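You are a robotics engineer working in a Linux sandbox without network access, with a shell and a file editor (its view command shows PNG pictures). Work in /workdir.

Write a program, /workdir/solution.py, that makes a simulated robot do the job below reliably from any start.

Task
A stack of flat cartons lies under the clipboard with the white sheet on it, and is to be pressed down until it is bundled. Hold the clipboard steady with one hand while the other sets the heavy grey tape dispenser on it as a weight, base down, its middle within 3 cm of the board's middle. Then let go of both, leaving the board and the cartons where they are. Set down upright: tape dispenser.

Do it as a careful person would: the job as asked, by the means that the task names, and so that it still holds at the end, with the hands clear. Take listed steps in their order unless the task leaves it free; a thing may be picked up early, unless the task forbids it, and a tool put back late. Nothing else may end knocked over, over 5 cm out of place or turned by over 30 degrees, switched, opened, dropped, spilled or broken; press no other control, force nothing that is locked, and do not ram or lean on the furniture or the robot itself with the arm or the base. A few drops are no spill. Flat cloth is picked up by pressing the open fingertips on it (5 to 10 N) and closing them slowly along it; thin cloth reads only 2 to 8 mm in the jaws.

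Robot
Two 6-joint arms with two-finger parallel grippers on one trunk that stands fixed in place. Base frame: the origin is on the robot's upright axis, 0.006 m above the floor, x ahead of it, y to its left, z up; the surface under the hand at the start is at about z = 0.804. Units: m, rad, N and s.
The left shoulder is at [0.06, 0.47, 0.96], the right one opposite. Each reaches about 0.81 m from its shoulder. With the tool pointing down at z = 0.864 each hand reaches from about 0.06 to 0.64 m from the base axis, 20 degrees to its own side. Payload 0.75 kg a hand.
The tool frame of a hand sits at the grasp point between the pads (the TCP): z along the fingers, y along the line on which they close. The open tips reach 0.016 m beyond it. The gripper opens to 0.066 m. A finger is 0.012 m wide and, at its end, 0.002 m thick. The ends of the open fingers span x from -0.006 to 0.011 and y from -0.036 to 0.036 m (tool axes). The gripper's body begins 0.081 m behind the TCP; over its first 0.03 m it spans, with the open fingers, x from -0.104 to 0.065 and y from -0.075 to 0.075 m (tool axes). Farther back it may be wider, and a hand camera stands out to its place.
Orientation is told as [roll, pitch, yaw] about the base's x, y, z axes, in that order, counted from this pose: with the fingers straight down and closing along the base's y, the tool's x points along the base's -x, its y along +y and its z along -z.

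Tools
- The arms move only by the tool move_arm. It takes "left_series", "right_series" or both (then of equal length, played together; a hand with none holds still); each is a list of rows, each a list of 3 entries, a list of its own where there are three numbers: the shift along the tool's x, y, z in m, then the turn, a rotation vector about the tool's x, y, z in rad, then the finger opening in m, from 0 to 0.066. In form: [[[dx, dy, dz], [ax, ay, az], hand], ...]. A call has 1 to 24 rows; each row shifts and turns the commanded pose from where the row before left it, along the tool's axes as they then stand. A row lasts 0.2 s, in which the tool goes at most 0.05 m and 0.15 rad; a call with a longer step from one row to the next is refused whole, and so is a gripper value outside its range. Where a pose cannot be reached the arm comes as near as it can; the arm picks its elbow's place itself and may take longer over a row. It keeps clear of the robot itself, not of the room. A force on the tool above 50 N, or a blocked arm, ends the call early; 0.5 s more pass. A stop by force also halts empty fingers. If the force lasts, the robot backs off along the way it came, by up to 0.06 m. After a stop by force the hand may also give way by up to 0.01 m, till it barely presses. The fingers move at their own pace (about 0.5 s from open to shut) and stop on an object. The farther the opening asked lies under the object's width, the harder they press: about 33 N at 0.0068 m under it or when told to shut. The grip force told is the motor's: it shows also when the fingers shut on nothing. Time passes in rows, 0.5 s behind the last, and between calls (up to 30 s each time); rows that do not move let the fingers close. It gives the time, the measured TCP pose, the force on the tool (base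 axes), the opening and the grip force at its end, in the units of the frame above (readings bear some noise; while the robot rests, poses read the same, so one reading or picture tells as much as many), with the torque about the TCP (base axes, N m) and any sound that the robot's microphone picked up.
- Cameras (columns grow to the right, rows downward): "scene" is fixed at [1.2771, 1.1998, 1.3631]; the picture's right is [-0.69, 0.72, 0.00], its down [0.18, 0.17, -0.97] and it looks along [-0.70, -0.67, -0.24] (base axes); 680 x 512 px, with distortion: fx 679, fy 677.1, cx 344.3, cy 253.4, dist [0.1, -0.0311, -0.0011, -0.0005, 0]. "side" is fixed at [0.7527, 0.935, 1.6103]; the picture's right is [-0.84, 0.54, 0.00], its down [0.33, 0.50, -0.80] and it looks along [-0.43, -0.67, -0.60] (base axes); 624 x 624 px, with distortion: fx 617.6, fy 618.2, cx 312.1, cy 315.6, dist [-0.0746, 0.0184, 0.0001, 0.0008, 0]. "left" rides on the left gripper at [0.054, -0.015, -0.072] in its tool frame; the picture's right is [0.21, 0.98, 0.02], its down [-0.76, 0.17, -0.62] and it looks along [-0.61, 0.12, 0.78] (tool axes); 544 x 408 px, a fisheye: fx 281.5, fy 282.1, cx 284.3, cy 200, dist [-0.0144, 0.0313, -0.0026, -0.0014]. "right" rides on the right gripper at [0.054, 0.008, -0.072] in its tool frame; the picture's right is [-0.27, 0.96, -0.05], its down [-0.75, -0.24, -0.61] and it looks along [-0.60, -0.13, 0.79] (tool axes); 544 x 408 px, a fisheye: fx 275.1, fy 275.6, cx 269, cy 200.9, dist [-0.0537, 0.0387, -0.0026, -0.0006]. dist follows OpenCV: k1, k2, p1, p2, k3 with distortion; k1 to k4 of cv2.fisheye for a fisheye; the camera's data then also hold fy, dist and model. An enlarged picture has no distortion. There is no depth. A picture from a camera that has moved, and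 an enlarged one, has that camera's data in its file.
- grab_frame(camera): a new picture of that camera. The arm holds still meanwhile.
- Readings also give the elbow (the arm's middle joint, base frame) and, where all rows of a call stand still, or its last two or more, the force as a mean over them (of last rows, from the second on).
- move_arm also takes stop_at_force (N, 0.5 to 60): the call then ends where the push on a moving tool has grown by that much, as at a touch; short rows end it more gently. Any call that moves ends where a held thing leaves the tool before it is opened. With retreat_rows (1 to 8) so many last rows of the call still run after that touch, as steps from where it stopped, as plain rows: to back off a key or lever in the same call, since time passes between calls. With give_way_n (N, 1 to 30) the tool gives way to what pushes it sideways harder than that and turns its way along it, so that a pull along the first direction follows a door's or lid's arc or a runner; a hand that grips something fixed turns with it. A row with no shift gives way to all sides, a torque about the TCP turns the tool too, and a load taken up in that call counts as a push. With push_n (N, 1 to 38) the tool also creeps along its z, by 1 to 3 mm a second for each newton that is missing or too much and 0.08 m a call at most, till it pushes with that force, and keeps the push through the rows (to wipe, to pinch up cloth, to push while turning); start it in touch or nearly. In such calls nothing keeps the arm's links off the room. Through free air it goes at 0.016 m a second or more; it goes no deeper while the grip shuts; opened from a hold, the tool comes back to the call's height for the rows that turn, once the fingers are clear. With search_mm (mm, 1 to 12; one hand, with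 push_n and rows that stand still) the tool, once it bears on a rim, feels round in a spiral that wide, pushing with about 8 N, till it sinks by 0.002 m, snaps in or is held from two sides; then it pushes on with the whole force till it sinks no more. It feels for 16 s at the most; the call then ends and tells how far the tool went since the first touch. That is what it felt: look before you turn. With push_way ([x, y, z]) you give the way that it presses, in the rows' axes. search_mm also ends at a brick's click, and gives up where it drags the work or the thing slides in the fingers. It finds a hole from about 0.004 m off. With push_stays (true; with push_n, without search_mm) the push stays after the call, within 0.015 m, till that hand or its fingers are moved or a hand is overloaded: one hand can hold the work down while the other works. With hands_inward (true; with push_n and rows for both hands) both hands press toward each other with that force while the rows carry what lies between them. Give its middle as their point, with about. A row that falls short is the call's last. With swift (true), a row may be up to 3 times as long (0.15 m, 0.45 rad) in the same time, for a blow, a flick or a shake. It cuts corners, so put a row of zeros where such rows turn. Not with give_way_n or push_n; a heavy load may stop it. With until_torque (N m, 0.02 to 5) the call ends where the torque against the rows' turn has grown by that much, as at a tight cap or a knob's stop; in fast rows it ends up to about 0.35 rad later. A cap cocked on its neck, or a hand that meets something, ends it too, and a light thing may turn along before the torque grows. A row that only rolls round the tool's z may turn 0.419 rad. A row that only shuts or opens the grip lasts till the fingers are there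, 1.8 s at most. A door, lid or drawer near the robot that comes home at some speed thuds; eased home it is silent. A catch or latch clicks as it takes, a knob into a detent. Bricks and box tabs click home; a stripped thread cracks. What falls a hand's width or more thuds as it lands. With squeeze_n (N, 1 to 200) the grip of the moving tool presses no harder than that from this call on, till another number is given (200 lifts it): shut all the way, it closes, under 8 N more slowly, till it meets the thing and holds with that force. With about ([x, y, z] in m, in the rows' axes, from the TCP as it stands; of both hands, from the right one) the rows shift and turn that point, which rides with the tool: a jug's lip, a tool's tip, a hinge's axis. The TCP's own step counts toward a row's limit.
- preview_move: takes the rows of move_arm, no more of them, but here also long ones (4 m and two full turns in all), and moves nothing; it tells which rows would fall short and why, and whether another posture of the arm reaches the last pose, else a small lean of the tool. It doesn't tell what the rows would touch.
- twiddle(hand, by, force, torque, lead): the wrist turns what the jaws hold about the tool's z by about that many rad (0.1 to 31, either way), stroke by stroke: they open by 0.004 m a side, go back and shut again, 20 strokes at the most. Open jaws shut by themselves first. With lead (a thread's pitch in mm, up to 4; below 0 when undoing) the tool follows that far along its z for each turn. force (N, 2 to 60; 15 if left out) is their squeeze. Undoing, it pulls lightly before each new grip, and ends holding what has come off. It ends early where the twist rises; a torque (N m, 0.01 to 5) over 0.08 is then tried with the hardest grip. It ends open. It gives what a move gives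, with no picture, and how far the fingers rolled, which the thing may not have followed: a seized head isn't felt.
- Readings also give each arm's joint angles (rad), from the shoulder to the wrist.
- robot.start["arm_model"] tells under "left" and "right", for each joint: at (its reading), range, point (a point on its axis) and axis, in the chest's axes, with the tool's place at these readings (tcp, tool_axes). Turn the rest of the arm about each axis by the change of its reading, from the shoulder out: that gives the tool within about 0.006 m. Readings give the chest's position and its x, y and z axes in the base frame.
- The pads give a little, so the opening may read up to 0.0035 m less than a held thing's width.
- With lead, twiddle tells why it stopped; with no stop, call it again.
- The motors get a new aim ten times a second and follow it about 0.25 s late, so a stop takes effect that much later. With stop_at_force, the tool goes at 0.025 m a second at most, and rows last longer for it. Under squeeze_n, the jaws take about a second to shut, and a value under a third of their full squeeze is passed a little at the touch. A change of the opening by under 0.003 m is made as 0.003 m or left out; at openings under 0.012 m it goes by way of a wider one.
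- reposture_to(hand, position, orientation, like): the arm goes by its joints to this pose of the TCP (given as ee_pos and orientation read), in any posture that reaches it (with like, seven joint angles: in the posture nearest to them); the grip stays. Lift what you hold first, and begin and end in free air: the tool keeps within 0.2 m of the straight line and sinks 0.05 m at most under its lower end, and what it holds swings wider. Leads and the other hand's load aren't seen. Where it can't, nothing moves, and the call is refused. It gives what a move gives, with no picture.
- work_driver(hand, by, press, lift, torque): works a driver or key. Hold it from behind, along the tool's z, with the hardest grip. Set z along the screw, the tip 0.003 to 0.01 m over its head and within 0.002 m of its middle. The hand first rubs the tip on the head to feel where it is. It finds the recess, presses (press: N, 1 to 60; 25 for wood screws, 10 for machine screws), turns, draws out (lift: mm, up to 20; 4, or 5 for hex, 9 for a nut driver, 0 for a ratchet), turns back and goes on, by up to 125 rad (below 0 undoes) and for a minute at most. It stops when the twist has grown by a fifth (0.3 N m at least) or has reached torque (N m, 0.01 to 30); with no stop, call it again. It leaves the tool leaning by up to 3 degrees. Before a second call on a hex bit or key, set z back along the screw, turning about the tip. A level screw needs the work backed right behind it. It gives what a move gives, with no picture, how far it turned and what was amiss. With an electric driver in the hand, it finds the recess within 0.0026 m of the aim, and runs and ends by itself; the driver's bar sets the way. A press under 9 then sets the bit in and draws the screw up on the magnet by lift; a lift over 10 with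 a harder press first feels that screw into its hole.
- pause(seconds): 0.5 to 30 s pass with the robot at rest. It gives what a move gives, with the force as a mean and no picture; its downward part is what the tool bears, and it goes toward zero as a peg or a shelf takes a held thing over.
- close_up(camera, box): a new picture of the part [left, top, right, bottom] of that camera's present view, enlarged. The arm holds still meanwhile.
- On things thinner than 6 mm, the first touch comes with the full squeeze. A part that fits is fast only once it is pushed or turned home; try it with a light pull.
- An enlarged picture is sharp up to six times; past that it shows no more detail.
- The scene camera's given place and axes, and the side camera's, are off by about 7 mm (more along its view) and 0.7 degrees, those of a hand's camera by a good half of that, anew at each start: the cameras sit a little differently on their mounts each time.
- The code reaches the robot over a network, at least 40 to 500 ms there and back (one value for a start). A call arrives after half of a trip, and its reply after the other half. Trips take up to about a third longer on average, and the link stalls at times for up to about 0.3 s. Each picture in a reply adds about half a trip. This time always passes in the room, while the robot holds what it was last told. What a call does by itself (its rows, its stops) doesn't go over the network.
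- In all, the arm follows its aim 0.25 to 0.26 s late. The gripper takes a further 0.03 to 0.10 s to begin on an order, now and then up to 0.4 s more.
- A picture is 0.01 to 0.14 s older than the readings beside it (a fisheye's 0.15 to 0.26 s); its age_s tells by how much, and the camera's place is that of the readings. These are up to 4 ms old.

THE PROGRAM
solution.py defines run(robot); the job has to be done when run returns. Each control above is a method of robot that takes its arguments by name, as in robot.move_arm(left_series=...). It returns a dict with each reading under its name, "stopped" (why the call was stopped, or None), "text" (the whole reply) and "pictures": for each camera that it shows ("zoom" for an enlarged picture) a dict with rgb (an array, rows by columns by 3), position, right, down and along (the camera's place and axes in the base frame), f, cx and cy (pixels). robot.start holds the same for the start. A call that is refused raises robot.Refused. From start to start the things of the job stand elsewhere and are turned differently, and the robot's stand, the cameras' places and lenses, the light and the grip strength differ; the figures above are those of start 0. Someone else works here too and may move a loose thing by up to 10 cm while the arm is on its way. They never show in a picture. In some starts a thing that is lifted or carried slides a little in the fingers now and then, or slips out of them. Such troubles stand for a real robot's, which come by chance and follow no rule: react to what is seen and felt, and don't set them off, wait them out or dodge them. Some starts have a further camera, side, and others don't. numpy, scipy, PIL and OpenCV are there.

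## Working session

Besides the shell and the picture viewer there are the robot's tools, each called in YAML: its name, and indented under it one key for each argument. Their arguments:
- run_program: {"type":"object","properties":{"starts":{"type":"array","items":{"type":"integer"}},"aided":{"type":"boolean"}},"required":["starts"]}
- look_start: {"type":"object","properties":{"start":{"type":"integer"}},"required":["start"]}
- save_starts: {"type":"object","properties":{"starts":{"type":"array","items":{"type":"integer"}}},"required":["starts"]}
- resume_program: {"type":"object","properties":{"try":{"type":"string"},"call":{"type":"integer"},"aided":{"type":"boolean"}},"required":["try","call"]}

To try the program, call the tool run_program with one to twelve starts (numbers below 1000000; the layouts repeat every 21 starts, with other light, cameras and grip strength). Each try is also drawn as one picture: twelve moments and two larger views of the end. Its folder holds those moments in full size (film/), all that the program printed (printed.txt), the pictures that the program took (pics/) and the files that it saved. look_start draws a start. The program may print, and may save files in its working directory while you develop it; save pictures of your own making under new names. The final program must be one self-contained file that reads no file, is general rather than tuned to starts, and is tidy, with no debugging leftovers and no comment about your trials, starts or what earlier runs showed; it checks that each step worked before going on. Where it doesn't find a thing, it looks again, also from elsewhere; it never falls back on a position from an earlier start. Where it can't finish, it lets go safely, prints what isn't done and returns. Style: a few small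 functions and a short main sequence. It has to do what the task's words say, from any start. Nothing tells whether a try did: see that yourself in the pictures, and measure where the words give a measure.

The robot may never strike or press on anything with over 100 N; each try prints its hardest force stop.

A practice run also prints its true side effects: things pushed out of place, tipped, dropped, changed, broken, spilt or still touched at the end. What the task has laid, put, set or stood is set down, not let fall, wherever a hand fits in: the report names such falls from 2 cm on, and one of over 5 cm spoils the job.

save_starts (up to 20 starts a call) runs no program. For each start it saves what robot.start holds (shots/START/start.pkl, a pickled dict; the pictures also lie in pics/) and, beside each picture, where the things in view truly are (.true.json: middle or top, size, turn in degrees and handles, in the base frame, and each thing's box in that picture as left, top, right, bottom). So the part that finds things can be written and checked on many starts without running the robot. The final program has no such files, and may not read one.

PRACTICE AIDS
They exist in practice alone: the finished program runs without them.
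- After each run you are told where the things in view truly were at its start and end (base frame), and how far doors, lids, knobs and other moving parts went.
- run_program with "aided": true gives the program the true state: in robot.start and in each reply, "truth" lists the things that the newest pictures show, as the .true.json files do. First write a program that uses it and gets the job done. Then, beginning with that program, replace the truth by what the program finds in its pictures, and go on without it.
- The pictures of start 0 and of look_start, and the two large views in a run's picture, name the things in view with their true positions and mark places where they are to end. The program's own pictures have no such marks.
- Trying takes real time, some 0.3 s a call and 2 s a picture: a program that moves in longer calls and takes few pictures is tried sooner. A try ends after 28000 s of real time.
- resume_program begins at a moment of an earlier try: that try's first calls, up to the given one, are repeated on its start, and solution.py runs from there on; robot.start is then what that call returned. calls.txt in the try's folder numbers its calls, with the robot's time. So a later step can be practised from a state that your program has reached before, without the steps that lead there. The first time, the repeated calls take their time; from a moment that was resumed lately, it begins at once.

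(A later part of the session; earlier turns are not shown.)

run_program:
  starts: [42,43,44,45,46,47,48,49,50,51]

```text
start 42: the program ran to its end; ended at 168 s after 63 calls; force stops 0; side effects: none; picture: runs/027_start42/film.png
truly, at the start (base frame, m): tape dispenser middle [0.545, 0.167, 0.843], turned -105.0 degrees; clipboard middle [0.526, -0.071, 0.911], turned 178.0 degrees; puzzle box middle [0.526, -0.071, 0.842], turned 178.0 degrees; blue screen cloth middle [0.389, 0.405, 0.808], its own corners [[0.477, 0.487, 0.808], [0.311, 0.493, 0.807], [0.306, 0.328, 0.807], [0.47, 0.323, 0.807]], 100% lying open
truly, at the end (base frame, m): tape dispenser middle [0.53, -0.072, 0.944], turned -49.0 degrees; clipboard middle [0.529, -0.073, 0.911], turned 177.0 degrees; computer mouse middle [0.541, -0.357, 0.823], turned -110.0 degrees; left mouse button middle [0.57, -0.351, 0.827], slid to -0.0 (shut 0.0, open 0.001); mouse wheel middle [0.568, -0.367, 0.828], turned to 0.0 degrees (shut 0.0, open 360.0); right mouse button middle [0.559, -0.38, 0.827], slid to -0.0 (shut 0.0, open 0.001); puzzle box middle [0.525, -0.073, 0.842], turned 178.0 degrees; keyboard esc key middle [0.189, -0.428, 0.734], slid to -0.0 (shut 0.0, open 0.004); first binder clip lever middle [0.519, -0.55, 0.829], turned to -0.0 degrees (shut 0.0, open 38.0); second binder clip lever middle [0.48, -0.571, 0.829], turned to -0.0 degrees (shut 0.0, open 38.0); black dish middle [0.499, -0.561, 0.827], turned -154.0 degrees; binder clip middle [0.477, -0.566, 0.818], turned 32.0 degrees; keyboard tick key middle [0.162, -0.426, 0.732], slid to -0.0 (shut 0.0, open 0.004); keyboard f one key middle [0.186, -0.469, 0.734], slid to -0.0 (shut 0.0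, open 0.004); keyboard one key middle [0.161, -0.447, 0.732], slid to -0.0 (shut 0.0, open 0.004); keyboard tab key middle [0.142, -0.43, 0.73], slid to -0.0 (shut 0.0, open 0.004)
truly, parts that move: left mouse button slides from 0 (shut) to 1 (open) mm: -0 at the start, -0 to -0 on the way, -0 at the end; mouse wheel turns from 0 (shut) to 360 (open) degrees: 0 at the start, 0 to 0 on the way, 0 at the end; right mouse button slides from 0 (shut) to 1 (open) mm: -0 at the start, -0 to -0 on the way, -0 at the end; first binder clip lever turns from 0 (shut) to 38 (open) degrees: -0 at the start, -0 to -0 on the way, -0 at the end; second binder clip lever turns from 0 (shut) to 38 (open) degrees: -0 at the start, -0 to -0 on the way, -0 at the end; keyboard esc key slides from 0 (shut) to 4 (open) mm: -0 at the start, -0 to -0 on the way, -0 at the end; keyboard tick key slides from 0 (shut) to 4 (open) mm: -0 at the start, -0 to -0 on the way, -0 at the end; keyboard f one key slides from 0 (shut) to 4 (open) mm: -0 at the start, -0 to -0 on the way, -0 at the end
Done: the dispenser stands 1 mm from the board's middle.

start 43: the program ran to its end; ended at 158 s after 62 calls; force stops 0; side effects: none; picture: runs/027_start43/film.png
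truly, at the start (base frame, m): tape dispenser middle [0.531, 0.169, 0.759], turned -111.0 degrees; clipboard middle [0.477, -0.081, 0.82], turned 175.0 degrees; puzzle box middle [0.477, -0.081, 0.758], turned 175.0 degrees; computer mouse middle [0.467, -0.341, 0.742], turned -103.0 degrees; left mouse button middle [0.492, -0.333, 0.745], slid to -0.0 (shut 0.0, open 0.001); mouse wheel middle [0.492, -0.347, 0.746], turned to 0.0 degrees (shut 0.0, open 360.0); right mouse button middle [0.486, -0.36, 0.745], slid to -0.0 (shut 0.0, open 0.001); second binder clip lever middle [0.403, -0.456, 0.748], turned to -0.0 degrees (shut 0.0, open 38.0); first binder clip lever middle [0.442, -0.458, 0.748], turned to -0.0 degrees (shut 0.0, open 38.0); binder clip middle [0.403, -0.451, 0.738], turned 1.0 degrees; black dish middle [0.422, -0.457, 0.745], turned 175.0 degrees; binder clip middle [0.442, -0.463, 0.738], turned -177.0 degrees; blue screen cloth middle [0.374, 0.347, 0.728], its own corners [[0.456, 0.417, 0.728], [0.308, 0.428, 0.728], [0.297, 0.282, 0.728], [0.443, 0.271, 0.727]], 100% lying open
truly, at the end (base frame, m): tape dispenser middle [0.481, -0.085, 0.849], turned -53.0 degrees; clipboard middle [0.478, -0.081, 0.82], turned 175.0 degrees; computer mouse middle [0.467, -0.341, 0.742], turned -103.0 degrees; left mouse button middle [0.492, -0.333, 0.745], slid to -0.0 (shut 0.0, open 0.001); mouse wheel middle [0.492, -0.347, 0.746], turned to 0.0 degrees (shut 0.0, open 360.0); right mouse button middle [0.486, -0.36, 0.745], slid to -0.0 (shut 0.0, open 0.001); second binder clip lever middle [0.403, -0.456, 0.748], turned to -0.0 degrees (shut 0.0, open 38.0); puzzle box middle [0.477, -0.082, 0.758], turned 175.0 degrees; binder clip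 middle [0.403, -0.451, 0.738], turned 1.0 degrees; black dish middle [0.422, -0.457, 0.745], turned 175.0 degrees; first binder clip lever middle [0.442, -0.458, 0.748], turned to -0.0 degrees (shut 0.0, open 38.0); binder clip middle [0.442, -0.463, 0.738], turned -177.0 degrees; keyboard esc key middle [0.164, -0.385, 0.663], slid to -0.0 (shut 0.0, open 0.003); keyboard tick key middle [0.141, -0.382, 0.661], slid to -0.0 (shut 0.0, open 0.003); keyboard f one key middle [0.16, -0.421, 0.663], slid to -0.0 (shut 0.0, open 0.003); keyboard one key middle [0.138, -0.4, 0.661], slid to -0.0 (shut 0.0, open 0.003)
truly, parts that move: left mouse button slides from 0 (shut) to 1 (open) mm: -0 at the start, -0 to -0 on the way, -0 at the end; mouse wheel turns from 0 (shut) to 360 (open) degrees: 0 at the start, 0 to 0 on the way, 0 at the end; right mouse button slides from 0 (shut) to 1 (open) mm: -0 at the start, -0 to -0 on the way, -0 at the end; second binder clip lever turns from 0 (shut) to 38 (open) degrees: -0 at the start, -0 to -0 on the way, -0 at the end; first binder clip lever turns from 0 (shut) to 38 (open) degrees: -0 at the start, -0 to -0 on the way, -0 at the end; keyboard esc key slides from 0 (shut) to 3 (open) mm: -0 at the start, -0 to -0 on the way, -0 at the end; keyboard tick key slides from 0 (shut) to 3 (open) mm: -0 at the start, -0 to -0 on the way, -0 at the end; keyboard f one key slides from 0 (shut) to 3 (open) mm: -0 at the start, -0 to -0 on the way, -0 at the end
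Done: the dispenser stands 5 mm from the board's middle.

start 44: the program ran to its end; ended at 216 s after 96 calls; force stops 0; side effects: none; picture: runs/027_start44/film.png
truly, at the start (base frame, m): tape dispenser middle [0.467, 0.111, 0.728], turned -98.0 degrees; clipboard middle [0.49, -0.049, 0.786], turned 179.0 degrees; puzzle box middle [0.49, -0.049, 0.727], turned 179.0 degrees; computer mouse middle [0.486, -0.291, 0.711], turned -99.0 degrees; left mouse button middle [0.509, -0.282, 0.714], slid to -0.0 (shut 0.0, open 0.001); mouse wheel middle [0.51, -0.295, 0.716], turned to 0.0 degrees (shut 0.0, open 360.0); right mouse button middle [0.505, -0.308, 0.714], slid to -0.0 (shut 0.0, open 0.001); blue screen cloth middle [0.366, 0.355, 0.698], its own corners [[0.441, 0.427, 0.698], [0.299, 0.429, 0.698], [0.297, 0.289, 0.698], [0.437, 0.286, 0.697]], 100% lying open; second binder clip lever middle [0.439, -0.413, 0.717], turned to -0.0 degrees (shut 0.0, open 38.0); binder clip middle [0.439, -0.407, 0.707], turned 5.0 degrees; first binder clip lever middle [0.477, -0.412, 0.717], turned to -0.0 degrees (shut 0.0, open 38.0); black dish middle [0.458, -0.412, 0.715], turned 179.0 degrees; binder clip middle [0.478, -0.417, 0.707], turned -173.0 degrees; red jar lid middle [0.703, 0.096, 0.786], turned 33.0 degrees; top desk drawer middle [0.468, 0.1, 0.573], slid to 0.0 (shut 0.0, open 0.35); note card box middle [0.715, -0.167, 0.757], turned -66.0 degrees
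truly, at the end (base frame, m): tape dispenser middle [0.488, -0.05, 0.815], turned -50.0 degrees; clipboard middle [0.49, -0.049, 0.786], turned 179.0 degrees; computer mouse middle [0.486, -0.291, 0.711], turned -99.0 degrees; left mouse button middle [0.509, -0.282, 0.714], slid to -0.0 (shut 0.0, open 0.001); mouse wheel middle [0.51, -0.295, 0.716], turned to 0.0 degrees (shut 0.0, open 360.0); right mouse button middle [0.505, -0.308, 0.714], slid to -0.0 (shut 0.0, open 0.001); second binder clip lever middle [0.439, -0.413, 0.717], turned to -0.0 degrees (shut 0.0, open 38.0); puzzle box middle [0.49, -0.049, 0.727], turned 179.0 degrees; black dish middle [0.458, -0.412, 0.715], turned 179.0 degrees; first binder clip lever middle [0.477, -0.412, 0.717], turned to -0.0 degrees (shut 0.0, open 38.0); keyboard esc key middle [0.207, -0.358, 0.635], slid to -0.0 (shut 0.0, open 0.003); keyboard tick key middle [0.184, -0.357, 0.633], slid to -0.0 (shut 0.0, open 0.003); keyboard f one key middle [0.205, -0.393, 0.635], slid to -0.0 (shut 0.0, open 0.003); keyboard one key middle [0.183, -0.374, 0.633], slid to -0.0 (shut 0.0, open 0.003); keyboard tab key middle [0.166, -0.36, 0.632], slid to -0.0 (shut 0.0, open 0.003); keyboard f two key middle [0.203, -0.411, 0.635], slid to -0.0 (shut 0.0, open 0.003)
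truly, parts that move: left mouse button slides from 0 (shut) to 1 (open) mm: -0 at the start, -0 to -0 on the way, -0 at the end; mouse wheel turns from 0 (shut) to 360 (open) degrees: 0 at the start, 0 to 0 on the way, 0 at the end; right mouse button slides from 0 (shut) to 1 (open) mm: -0 at the start, -0 to -0 on the way, -0 at the end; second binder clip lever turns from 0 (shut) to 38 (open) degrees: -0 at the start, -0 to -0 on the way, -0 at the end; first binder clip lever turns from 0 (shut) to 38 (open) degrees: -0 at the start, -0 to -0 on the way, -0 at the end; top desk drawer slides from 0 (shut) to 350 (open) mm: 0 at the start, 0 to 0 on the way, 0 at the end; keyboard esc key slides from 0 (shut) to 3 (open) mm: -0 at the start, -0 to -0 on the way, -0 at the end; keyboard tick key slides from 0 (shut) to 3 (open) mm: -0 at the start, -0 to -0 on the way, -0 at the end
Starting over: the dispenser is not where it was
Done: the dispenser stands 3 mm from the board's middle.

start 45: the program ran to its end; ended at 171 s after 71 calls; force stops 0; side effects: none; picture: runs/027_start45/film.png
truly, at the start (base frame, m): tape dispenser middle [0.502, 0.246, 0.737], turned -83.0 degrees; clipboard middle [0.451, -0.073, 0.795], turned 178.0 degrees; puzzle box middle [0.451, -0.073, 0.736], turned 178.0 degrees; left mouse button middle [0.451, -0.307, 0.723], slid to -0.0 (shut 0.0, open 0.001); computer mouse middle [0.43, -0.322, 0.72], turned -86.0 degrees; mouse wheel middle [0.455, -0.321, 0.724], turned to 0.0 degrees (shut 0.0, open 360.0); right mouse button middle [0.453, -0.334, 0.723], slid to -0.0 (shut 0.0, open 0.001); blue screen cloth middle [0.332, 0.339, 0.707], its own corners [[0.409, 0.41, 0.707], [0.265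, 0.414, 0.706], [0.261, 0.272, 0.706], [0.402, 0.268, 0.706]], 100% lying open; second binder clip lever middle [0.394, -0.44, 0.725], turned to -0.0 degrees (shut 0.0, open 38.0); binder clip middle [0.393, -0.435, 0.716], turned 4.0 degrees; first binder clip lever middle [0.432, -0.44, 0.725], turned to -0.0 degrees (shut 0.0, open 38.0); black dish middle [0.412, -0.44, 0.723], turned 178.0 degrees; top desk drawer middle [0.431, 0.079, 0.58], slid to 0.0 (shut 0.0, open 0.354); binder clip middle [0.432, -0.445, 0.716], turned -174.0 degrees
truly, at the end (base frame, m): tape dispenser middle [0.453, -0.073, 0.824], turned -54.0 degrees; clipboard middle [0.452, -0.073, 0.795], turned 177.0 degrees; computer mouse middle [0.43, -0.322, 0.72], turned -86.0 degrees; left mouse button middle [0.451, -0.307, 0.723], slid to -0.0 (shut 0.0, open 0.001); mouse wheel middle [0.455, -0.321, 0.724], turned to 0.0 degrees (shut 0.0, open 360.0); right mouse button middle [0.453, -0.334, 0.723], slid to -0.0 (shut 0.0, open 0.001); second binder clip lever middle [0.394, -0.44, 0.725], turned to -0.0 degrees (shut 0.0, open 38.0); binder clip middle [0.393, -0.435, 0.716], turned 4.0 degrees; puzzle box middle [0.451, -0.073, 0.736], turned 178.0 degrees; black dish middle [0.412, -0.44, 0.723], turned 178.0 degrees; first binder clip lever middle [0.432, -0.44, 0.725], turned to -0.0 degrees (shut 0.0, open 38.0); keyboard esc key middle [0.159, -0.381, 0.643], slid to -0.0 (shut 0.0, open 0.003); keyboard tick key middle [0.136, -0.379, 0.641], slid to -0.0 (shut 0.0, open 0.003); keyboard f one key middle [0.157, -0.416, 0.643], slid to -0.0 (shut 0.0, open 0.003); keyboard one key middle [0.135, -0.397, 0.641], slid to -0.0 (shut 0.0, open 0.003); keyboard f two key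 middle [0.155, -0.434, 0.643], slid to -0.0 (shut 0.0, open 0.003)
truly, parts that move: left mouse button slides from 0 (shut) to 1 (open) mm: -0 at the start, -0 to -0 on the way, -0 at the end; mouse wheel turns from 0 (shut) to 360 (open) degrees: 0 at the start, 0 to 0 on the way, 0 at the end; right mouse button slides from 0 (shut) to 1 (open) mm: -0 at the start, -0 to -0 on the way, -0 at the end; second binder clip lever turns from 0 (shut) to 38 (open) degrees: -0 at the start, -0 to -0 on the way, -0 at the end; first binder clip lever turns from 0 (shut) to 38 (open) degrees: -0 at the start, -0 to -0 on the way, -0 at the end; top desk drawer slides from 0 (shut) to 354 (open) mm: 0 at the start, 0 to 0 on the way, 0 at the end; keyboard esc key slides from 0 (shut) to 3 (open) mm: -0 at the start, -0 to -0 on the way, -0 at the end; keyboard tick key slides from 0 (shut) to 3 (open) mm: -0 at the start, -0 to -0 on the way, -0 at the end
Starting over: the dispenser is not where it was
Done: the dispenser stands 0 mm from the board's middle.

start 46: the program ran to its end; ended at 157 s after 60 calls; force stops 0; side effects: none; picture: runs/027_start46/film.png
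truly, at the start (base frame, m): tape dispenser middle [0.518, 0.33, 0.736], turned -85.0 degrees; clipboard middle [0.496, -0.032, 0.796], turned -180.0 degrees; blue screen cloth middle [0.356, 0.379, 0.706], its own corners [[0.43, 0.455, 0.706], [0.285, 0.453, 0.705], [0.287, 0.309, 0.705], [0.431, 0.311, 0.705]], 100% lying open; telephone flash key middle [0.59, 0.44, 0.736], slid to -0.0 (shut 0.0, open 0.002); telephone redial key middle [0.59, 0.47, 0.736], slid to -0.0 (shut 0.0, open 0.002); telephone hash key middle [0.617, 0.436, 0.736], slid to -0.0 (shut 0.0, open 0.002); coiled handset cord middle [0.454, 0.511, 0.715]; telephone number zero key middle [0.616, 0.455, 0.736], slid to -0.0 (shut 0.0, open 0.002); telephone number nine key middle [0.635, 0.436, 0.736], slid to -0.0 (shut 0.0, open 0.002); telephone star key middle [0.616, 0.474, 0.736], slid to -0.0 (shut 0.0, open 0.002); telephone number eight key middle [0.635, 0.455, 0.736], slid to -0.0 (shut 0.0, open 0.002); telephone number six key middle [0.654, 0.436, 0.736], slid to -0.0 (shut 0.0, open 0.002); telephone number seven key middle [0.635, 0.475, 0.736], slid to -0.0 (shut 0.0, open 0.002); puzzle box middle [0.496, -0.032, 0.735], turned -180.0 degrees; telephone number five key middle [0.654, 0.455, 0.736], slid to -0.0 (shut 0.0, open 0.002); telephone number three key middle [0.673, 0.436, 0.736], slid to -0.0 (shut 0.0, open 0.002)
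truly, at the end (base frame, m): tape dispenser middle [0.497, -0.032, 0.825], turned -49.0 degrees; clipboard middle [0.496, -0.032, 0.796], turned -180.0 degrees; computer mouse middle [0.487, -0.285, 0.719], turned -84.0 degrees; left mouse button middle [0.507, -0.269, 0.722], slid to -0.0 (shut 0.0, open 0.001); mouse wheel middle [0.512, -0.282, 0.724], turned to 0.0 degrees (shut 0.0, open 360.0); right mouse button middle [0.51, -0.296, 0.722], slid to -0.0 (shut 0.0, open 0.001); puzzle box middle [0.496, -0.032, 0.735], turned -180.0 degrees; black dish middle [0.474, -0.405, 0.723], turned -180.0 degrees; first binder clip lever middle [0.494, -0.404, 0.725], turned to -0.0 degrees (shut 0.0, open 38.0); keyboard esc key middle [0.216, -0.358, 0.641], slid to -0.0 (shut 0.0, open 0.003); keyboard tick key middle [0.192, -0.357, 0.639], slid to -0.0 (shut 0.0, open 0.003); keyboard f one key middle [0.214, -0.393, 0.641], slid to -0.0 (shut 0.0, open 0.003); keyboard one key middle [0.191, -0.375, 0.639], slid to -0.0 (shut 0.0, open 0.003); keyboard tab key middle [0.174, -0.361, 0.638], slid to -0.0 (shut 0.0, open 0.003); keyboard f two key middle [0.214, -0.411, 0.641], slid to -0.0 (shut 0.0, open 0.003); keyboard two key middle [0.191, -0.393, 0.639], slid to -0.0 (shut 0.0, open 0.003)
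truly, parts that move: telephone flash key slides from 0 (shut) to 2 (open) mm: -0 at the start, -0 to -0 on the way, -0 at the end; telephone redial key slides from 0 (shut) to 2 (open) mm: -0 at the start, -0 to -0 on the way, -0 at the end; telephone hash key slides from 0 (shut) to 2 (open) mm: -0 at the start, -0 to -0 on the way, -0 at the end; telephone number zero key slides from 0 (shut) to 2 (open) mm: -0 at the start, -0 to -0 on the way, -0 at the end; telephone number nine key slides from 0 (shut) to 2 (open) mm: -0 at the start, -0 to -0 on the way, -0 at the end; telephone star key slides from 0 (shut) to 2 (open) mm: -0 at the start, -0 to -0 on the way, -0 at the end; telephone number eight key slides from 0 (shut) to 2 (open) mm: -0 at the start, -0 to -0 on the way, -0 at the end; telephone number six key slides from 0 (shut) to 2 (open) mm: -0 at the start, -0 to -0 on the way, -0 at the end
Done: the dispenser stands 1 mm from the board's middle.

start 47: the program ran to its end; ended at 145 s after 64 calls; force stops 0; side effects: none; picture: runs/027_start47/film.png
truly, at the start (base frame, m): tape dispenser middle [0.421, 0.156, 0.747], turned -105.0 degrees; clipboard middle [0.516, -0.088, 0.806], turned 175.0 degrees; puzzle box middle [0.516, -0.088, 0.746], turned 175.0 degrees; left mouse button middle [0.503, -0.326, 0.732], slid to -0.0 (shut 0.0, open 0.001); computer mouse middle [0.481, -0.34, 0.729], turned -89.0 degrees; mouse wheel middle [0.506, -0.34, 0.734], turned to 0.0 degrees (shut 0.0, open 360.0); right mouse button middle [0.503, -0.353, 0.733], slid to -0.0 (shut 0.0, open 0.001); blue screen cloth middle [0.419, 0.336, 0.716], its own corners [[0.5, 0.404, 0.716], [0.355, 0.416, 0.715], [0.342, 0.273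, 0.715], [0.486, 0.26, 0.715]], 100% lying open; second binder clip lever middle [0.437, -0.457, 0.735], turned to -0.0 degrees (shut 0.0, open 38.0); binder clip middle [0.437, -0.452, 0.725], turned 1.0 degrees; black dish middle [0.456, -0.458, 0.733], turned 175.0 degrees; first binder clip lever middle [0.476, -0.46, 0.735], turned to -0.0 degrees (shut 0.0, open 38.0); binder clip middle [0.476, -0.465, 0.725], turned -177.0 degrees; keyboard esc key middle [0.203, -0.384, 0.651], slid to -0.0 (shut 0.0, open 0.003)
truly, at the end (base frame, m): tape dispenser middle [0.516, -0.087, 0.836], turned -51.0 degrees; clipboard middle [0.517, -0.088, 0.806], turned 175.0 degrees; computer mouse middle [0.481, -0.34, 0.729], turned -89.0 degrees; left mouse button middle [0.503, -0.326, 0.732], slid to -0.0 (shut 0.0, open 0.001); mouse wheel middle [0.506, -0.34, 0.734], turned to 0.0 degrees (shut 0.0, open 360.0); right mouse button middle [0.503, -0.353, 0.733], slid to -0.0 (shut 0.0, open 0.001); puzzle box middle [0.516, -0.088, 0.746], turned 175.0 degrees; binder clip middle [0.437, -0.452, 0.725], turned 1.0 degrees; black dish middle [0.456, -0.458, 0.733], turned 175.0 degrees; first binder clip lever middle [0.476, -0.46, 0.735], turned to -0.0 degrees (shut 0.0, open 38.0); keyboard esc key middle [0.203, -0.384, 0.651], slid to -0.0 (shut 0.0, open 0.003); keyboard tick key middle [0.179, -0.381, 0.649], slid to -0.0 (shut 0.0, open 0.003); keyboard f one key middle [0.198, -0.42, 0.651], slid to -0.0 (shut 0.0, open 0.003); keyboard one key middle [0.177, -0.399, 0.649], slid to -0.0 (shut 0.0, open 0.003); keyboard tab key middle [0.161, -0.383, 0.648], slid to -0.0 (shut 0.0, open 0.003); keyboard f two key middle [0.195, -0.438, 0.651], slid to -0.0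 (shut 0.0, open 0.003)
truly, parts that move: left mouse button slides from 0 (shut) to 1 (open) mm: -0 at the start, -0 to -0 on the way, -0 at the end; mouse wheel turns from 0 (shut) to 360 (open) degrees: 0 at the start, 0 to 0 on the way, 0 at the end; right mouse button slides from 0 (shut) to 1 (open) mm: -0 at the start, -0 to -0 on the way, -0 at the end; second binder clip lever turns from 0 (shut) to 38 (open) degrees: -0 at the start, -0 to -0 on the way, -0 at the end; first binder clip lever turns from 0 (shut) to 38 (open) degrees: -0 at the start, -0 to -0 on the way, -0 at the end; keyboard esc key slides from 0 (shut) to 3 (open) mm: -0 at the start, -0 to -0 on the way, -0 at the end; keyboard tick key slides from 0 (shut) to 3 (open) mm: -0 at the start, -0 to -0 on the way, -0 at the end; keyboard f one key slides from 0 (shut) to 3 (open) mm: -0 at the start, -0 to -0 on the way, -0 at the end
Done: the dispenser stands 2 mm from the board's middle.

start 48: the program ran to its end; ended at 138 s after 64 calls; force stops 0; side effects: none; picture: runs/027_start48/film.png
truly, at the start (base frame, m): tape dispenser middle [0.591, 0.304, 0.741], turned -91.0 degrees; clipboard middle [0.524, 0.043, 0.801], turned -177.0 degrees; puzzle box middle [0.524, 0.043, 0.74], turned -177.0 degrees; blue screen cloth middle [0.365, 0.449, 0.71], its own corners [[0.435, 0.529, 0.71], [0.289, 0.519, 0.709], [0.298, 0.375, 0.71], [0.443, 0.384, 0.709]], 100% lying open; computer mouse middle [0.527, -0.211, 0.724], turned -81.0 degrees; left mouse button middle [0.547, -0.194, 0.727], slid to -0.0 (shut 0.0, open 0.001); mouse wheel middle [0.552, -0.207, 0.728], turned to 0.0 degrees (shut 0.0, open 360.0); right mouse button middle [0.551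, -0.222, 0.727], slid to -0.0 (shut 0.0, open 0.001); second binder clip lever middle [0.501, -0.334, 0.729], turned to -0.0 degrees (shut 0.0, open 38.0); binder clip middle [0.5, -0.329, 0.719], turned 9.0 degrees; black dish middle [0.52, -0.333, 0.727], turned -177.0 degrees; first binder clip lever middle [0.54, -0.331, 0.729], turned to -0.0 degrees (shut 0.0, open 38.0); keyboard esc key middle [0.258, -0.297, 0.645], slid to -0.0 (shut 0.0, open 0.003); telephone flash key middle [0.596, 0.521, 0.74], slid to -0.0 (shut 0.0, open 0.002); binder clip middle [0.541, -0.336, 0.719], turned -169.0 degrees; keyboard tick key middle [0.234, -0.297, 0.643], slid to -0.0 (shut 0.0, open 0.003)
truly, at the end (base frame, m): tape dispenser middle [0.527, 0.043, 0.83], turned -44.0 degrees; clipboard middle [0.525, 0.043, 0.801], turned -177.0 degrees; computer mouse middle [0.527, -0.211, 0.724], turned -81.0 degrees; left mouse button middle [0.547, -0.194, 0.727], slid to -0.0 (shut 0.0, open 0.001); mouse wheel middle [0.552, -0.207, 0.728], turned to 0.0 degrees (shut 0.0, open 360.0); right mouse button middle [0.551, -0.222, 0.727], slid to -0.0 (shut 0.0, open 0.001); puzzle box middle [0.524, 0.043, 0.74], turned -177.0 degrees; second binder clip lever middle [0.501, -0.334, 0.729], turned to -0.0 degrees (shut 0.0, open 38.0); binder clip middle [0.5, -0.329, 0.719], turned 9.0 degrees; black dish middle [0.52, -0.333, 0.727], turned -177.0 degrees; first binder clip lever middle [0.54, -0.331, 0.729], turned to -0.0 degrees (shut 0.0, open 38.0); binder clip middle [0.541, -0.336, 0.719], turned -169.0 degrees; keyboard esc key middle [0.258, -0.297, 0.645], slid to -0.0 (shut 0.0, open 0.003); keyboard tick key middle [0.234, -0.297, 0.643], slid to -0.0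 (shut 0.0, open 0.003); keyboard f one key middle [0.258, -0.333, 0.645], slid to -0.0 (shut 0.0, open 0.003); keyboard one key middle [0.235, -0.315, 0.643], slid to -0.0 (shut 0.0, open 0.003)
truly, parts that move: left mouse button slides from 0 (shut) to 1 (open) mm: -0 at the start, -0 to -0 on the way, -0 at the end; mouse wheel turns from 0 (shut) to 360 (open) degrees: 0 at the start, 0 to 0 on the way, 0 at the end; right mouse button slides from 0 (shut) to 1 (open) mm: -0 at the start, -0 to -0 on the way, -0 at the end; second binder clip lever turns from 0 (shut) to 38 (open) degrees: -0 at the start, -0 to -0 on the way, -0 at the end; first binder clip lever turns from 0 (shut) to 38 (open) degrees: -0 at the start, -0 to -0 on the way, -0 at the end; keyboard esc key slides from 0 (shut) to 3 (open) mm: -0 at the start, -0 to -0 on the way, -0 at the end; telephone flash key slides from 0 (shut) to 2 (open) mm: -0 at the start, -0 to -0 on the way, -0 at the end; keyboard tick key slides from 0 (shut) to 3 (open) mm: -0 at the start, -0 to -0 on the way, -0 at the end
Done: the dispenser stands 3 mm from the board's middle.

start 49: the program ran to its end; ended at 144 s after 61 calls; force stops 0; side effects: none; picture: runs/027_start49/film.png
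truly, at the start (base frame, m): tape dispenser middle [0.456, 0.188, 0.746], turned -94.0 degrees; clipboard middle [0.508, -0.08, 0.806], turned 176.0 degrees; puzzle box middle [0.508, -0.08, 0.745], turned 176.0 degrees; blue screen cloth middle [0.398, 0.345, 0.714], its own corners [[0.478, 0.416, 0.715], [0.331, 0.425, 0.714], [0.323, 0.279, 0.714], [0.468, 0.271, 0.714]], 100% lying open
truly, at the end (base frame, m): tape dispenser middle [0.508, -0.081, 0.835], turned -51.0 degrees; clipboard middle [0.507, -0.079, 0.806], turned 177.0 degrees; computer mouse middle [0.48, -0.336, 0.728], turned -88.0 degrees; left mouse button middle [0.502, -0.321, 0.731], slid to -0.0 (shut 0.0, open 0.001); mouse wheel middle [0.506, -0.335, 0.733], turned to 0.0 degrees (shut 0.0, open 360.0); right mouse button middle [0.503, -0.349, 0.731], slid to -0.0 (shut 0.0, open 0.001); puzzle box middle [0.508, -0.08, 0.745], turned 176.0 degrees; second binder clip lever middle [0.439, -0.455, 0.734], turned to -0.0 degrees (shut 0.0, open 38.0); black dish middle [0.459, -0.456, 0.732], turned 176.0 degrees; first binder clip lever middle [0.479, -0.457, 0.734], turned to -0.0 degrees (shut 0.0, open 38.0); binder clip middle [0.479, -0.462, 0.724], turned -176.0 degrees; keyboard esc key middle [0.201, -0.389, 0.649], slid to -0.0 (shut 0.0, open 0.003); keyboard tick key middle [0.177, -0.386, 0.647], slid to -0.0 (shut 0.0, open 0.003); keyboard f one key middle [0.197, -0.425, 0.649], slid to -0.0 (shut 0.0, open 0.003); keyboard one key middle [0.175, -0.404, 0.647], slid to -0.0 (shut 0.0, open 0.003); keyboard tab key middle [0.158, -0.389, 0.646], slid to -0.0 (shut 0.0, open 0.003)
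truly, parts that move: left mouse button slides from 0 (shut) to 1 (open) mm: -0 at the start, -0 to -0 on the way, -0 at the end; mouse wheel turns from 0 (shut) to 360 (open) degrees: 0 at the start, 0 to 0 on the way, 0 at the end; right mouse button slides from 0 (shut) to 1 (open) mm: -0 at the start, -0 to -0 on the way, -0 at the end; second binder clip lever turns from 0 (shut) to 38 (open) degrees: -0 at the start, -0 to -0 on the way, -0 at the end; first binder clip lever turns from 0 (shut) to 38 (open) degrees: -0 at the start, -0 to -0 on the way, -0 at the end; keyboard esc key slides from 0 (shut) to 3 (open) mm: -0 at the start, -0 to -0 on the way, -0 at the end; keyboard tick key slides from 0 (shut) to 3 (open) mm: -0 at the start, -0 to -0 on the way, -0 at the end; keyboard f one key slides from 0 (shut) to 3 (open) mm: -0 at the start, -0 to -0 on the way, -0 at the end
Done: the dispenser stands 1 mm from the board's middle.

start 50: the program ran to its end; ended at 142 s after 61 calls; force stops 0; side effects: none; picture: runs/027_start50/film.png
truly, at the start (base frame, m): tape dispenser middle [0.473, 0.126, 0.735], turned -106.0 degrees; clipboard middle [0.512, -0.108, 0.794], turned 174.0 degrees; puzzle box middle [0.512, -0.108, 0.734], turned 174.0 degrees; left mouse button middle [0.496, -0.341, 0.721], slid to -0.0 (shut 0.0, open 0.001); computer mouse middle [0.475, -0.355, 0.718], turned -90.0 degrees; mouse wheel middle [0.5, -0.355, 0.723], turned to 0.0 degrees (shut 0.0, open 360.0); right mouse button middle [0.497, -0.369, 0.722], slid to -0.0 (shut 0.0, open 0.001)
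truly, at the end (base frame, m): tape dispenser middle [0.515, -0.108, 0.823], turned -52.0 degrees; clipboard middle [0.512, -0.108, 0.794], turned 174.0 degrees; computer mouse middle [0.475, -0.355, 0.718], turned -90.0 degrees; left mouse button middle [0.496, -0.341, 0.721], slid to -0.0 (shut 0.0, open 0.001); mouse wheel middle [0.5, -0.355, 0.723], turned to 0.0 degrees (shut 0.0, open 360.0); right mouse button middle [0.497, -0.369, 0.722], slid to -0.0 (shut 0.0, open 0.001); puzzle box middle [0.512, -0.108, 0.734], turned 174.0 degrees; second binder clip lever middle [0.43, -0.47, 0.724], turned to -0.0 degrees (shut 0.0, open 38.0); binder clip middle [0.43, -0.464, 0.715], turned 0.0 degrees; black dish middle [0.449, -0.471, 0.722], turned 174.0 degrees; first binder clip lever middle [0.468, -0.473, 0.724], turned to -0.0 degrees (shut 0.0, open 38.0); binder clip middle [0.469, -0.478, 0.715], turned -178.0 degrees; keyboard esc key middle [0.201, -0.395, 0.641], slid to -0.0 (shut 0.0, open 0.003); keyboard tick key middle [0.178, -0.392, 0.64], slid to -0.0 (shut 0.0, open 0.003); keyboard f one key middle [0.196, -0.43, 0.641], slid to -0.0 (shut 0.0, open 0.003); keyboard one key middle [0.176, -0.409, 0.64], slid to -0.0 (shut 0.0, open 0.003)
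truly, parts that move: left mouse button slides from 0 (shut) to 1 (open) mm: -0 at the start, -0 to -0 on the way, -0 at the end; mouse wheel turns from 0 (shut) to 360 (open) degrees: 0 at the start, 0 to 0 on the way, 0 at the end; right mouse button slides from 0 (shut) to 1 (open) mm: -0 at the start, -0 to -0 on the way, -0 at the end; second binder clip lever turns from 0 (shut) to 38 (open) degrees: -0 at the start, -0 to -0 on the way, -0 at the end; first binder clip lever turns from 0 (shut) to 38 (open) degrees: -0 at the start, -0 to -0 on the way, -0 at the end; keyboard esc key slides from 0 (shut) to 3 (open) mm: -0 at the start, -0 to -0 on the way, -0 at the end; keyboard tick key slides from 0 (shut) to 3 (open) mm: -0 at the start, -0 to -0 on the way, -0 at the end; keyboard f one key slides from 0 (shut) to 3 (open) mm: -0 at the start, -0 to -0 on the way, -0 at the end
Done: the dispenser stands 2 mm from the board's middle.

start 51: the program ran to its end; ended at 160 s after 63 calls; force stops 0; side effects: none; picture: runs/027_start51/film.png
truly, at the start (base frame, m): tape dispenser middle [0.372, 0.166, 0.748], turned -102.0 degrees; clipboard middle [0.488, -0.103, 0.807], turned 173.0 degrees; puzzle box middle [0.488, -0.103, 0.747], turned 173.0 degrees; left mouse button middle [0.469, -0.339, 0.734], slid to -0.0 (shut 0.0, open 0.001); red jar lid middle [0.531, -0.416, 0.807], turned -158.0 degrees; mouse wheel middle [0.472, -0.353, 0.735], turned to 0.0 degrees (shut 0.0, open 360.0); computer mouse middle [0.447, -0.353, 0.731], turned -91.0 degrees; right mouse button middle [0.468, -0.367, 0.734], slid to -0.0 (shut 0.0, open 0.001); white jar middle [0.531, -0.416, 0.764], turned -158.0 degrees; second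 binder clip lever middle [0.4, -0.468, 0.736], turned to -0.0 degrees (shut 0.0, open 38.0); blue screen cloth middle [0.402, 0.322, 0.717], its own corners [[0.485, 0.388, 0.717], [0.341, 0.404, 0.717], [0.324, 0.261, 0.717], [0.467, 0.245, 0.716]], 100% lying open; first binder clip lever middle [0.438, -0.472, 0.736], turned to -0.0 degrees (shut 0.0, open 38.0); black dish middle [0.419, -0.47, 0.734], turned 173.0 degrees; binder clip middle [0.4, -0.463, 0.727], turned -1.0 degrees; binder clip middle [0.439, -0.477, 0.727], turned -179.0 degrees; top desk drawer middle [0.48, 0.052, 0.589], slid to 0.0 (shut 0.0, open 0.359)
truly, at the end (base frame, m): tape dispenser middle [0.495, -0.105, 0.836], turned -52.0 degrees; clipboard middle [0.489, -0.102, 0.807], turned 173.0 degrees; computer mouse middle [0.447, -0.353, 0.731], turned -91.0 degrees; left mouse button middle [0.469, -0.339, 0.734], slid to -0.0 (shut 0.0, open 0.001); mouse wheel middle [0.472, -0.353, 0.735], turned to 0.0 degrees (shut 0.0, open 360.0); right mouse button middle [0.468, -0.367, 0.734], slid to -0.0 (shut 0.0, open 0.001); red jar lid middle [0.531, -0.416, 0.807], turned -158.0 degrees; second binder clip lever middle [0.4, -0.468, 0.736], turned to -0.0 degrees (shut 0.0, open 38.0); puzzle box middle [0.488, -0.103, 0.747], turned 173.0 degrees; binder clip middle [0.4, -0.463, 0.727], turned -1.0 degrees; white jar middle [0.531, -0.416, 0.764], turned -158.0 degrees; black dish middle [0.419, -0.47, 0.734], turned 173.0 degrees; first binder clip lever middle [0.438, -0.472, 0.736], turned to -0.0 degrees (shut 0.0, open 38.0); binder clip middle [0.439, -0.477, 0.727], turned -179.0 degrees; keyboard esc key middle [0.168, -0.39, 0.652], slid to -0.0 (shut 0.0, open 0.003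); keyboard tick key middle [0.145, -0.386, 0.651], slid to -0.0 (shut 0.0, open 0.003)
truly, parts that move: left mouse button slides from 0 (shut) to 1 (open) mm: -0 at the start, -0 to -0 on the way, -0 at the end; mouse wheel turns from 0 (shut) to 360 (open) degrees: 0 at the start, 0 to 0 on the way, 0 at the end; right mouse button slides from 0 (shut) to 1 (open) mm: -0 at the start, -0 to -0 on the way, -0 at the end; second binder clip lever turns from 0 (shut) to 38 (open) degrees: -0 at the start, -0 to -0 on the way, -0 at the end; first binder clip lever turns from 0 (shut) to 38 (open) degrees: -0 at the start, -0 to -0 on the way, -0 at the end; top desk drawer slides from 0 (shut) to 359 (open) mm: 0 at the start, 0 to 0 on the way, 0 at the end; keyboard esc key slides from 0 (shut) to 3 (open) mm: -0 at the start, -0 to -0 on the way, -0 at the end; keyboard tick key slides from 0 (shut) to 3 (open) mm: -0 at the start, -0 to -0 on the way, -0 at the end
Done: the dispenser stands 6 mm from the board's middle.
```

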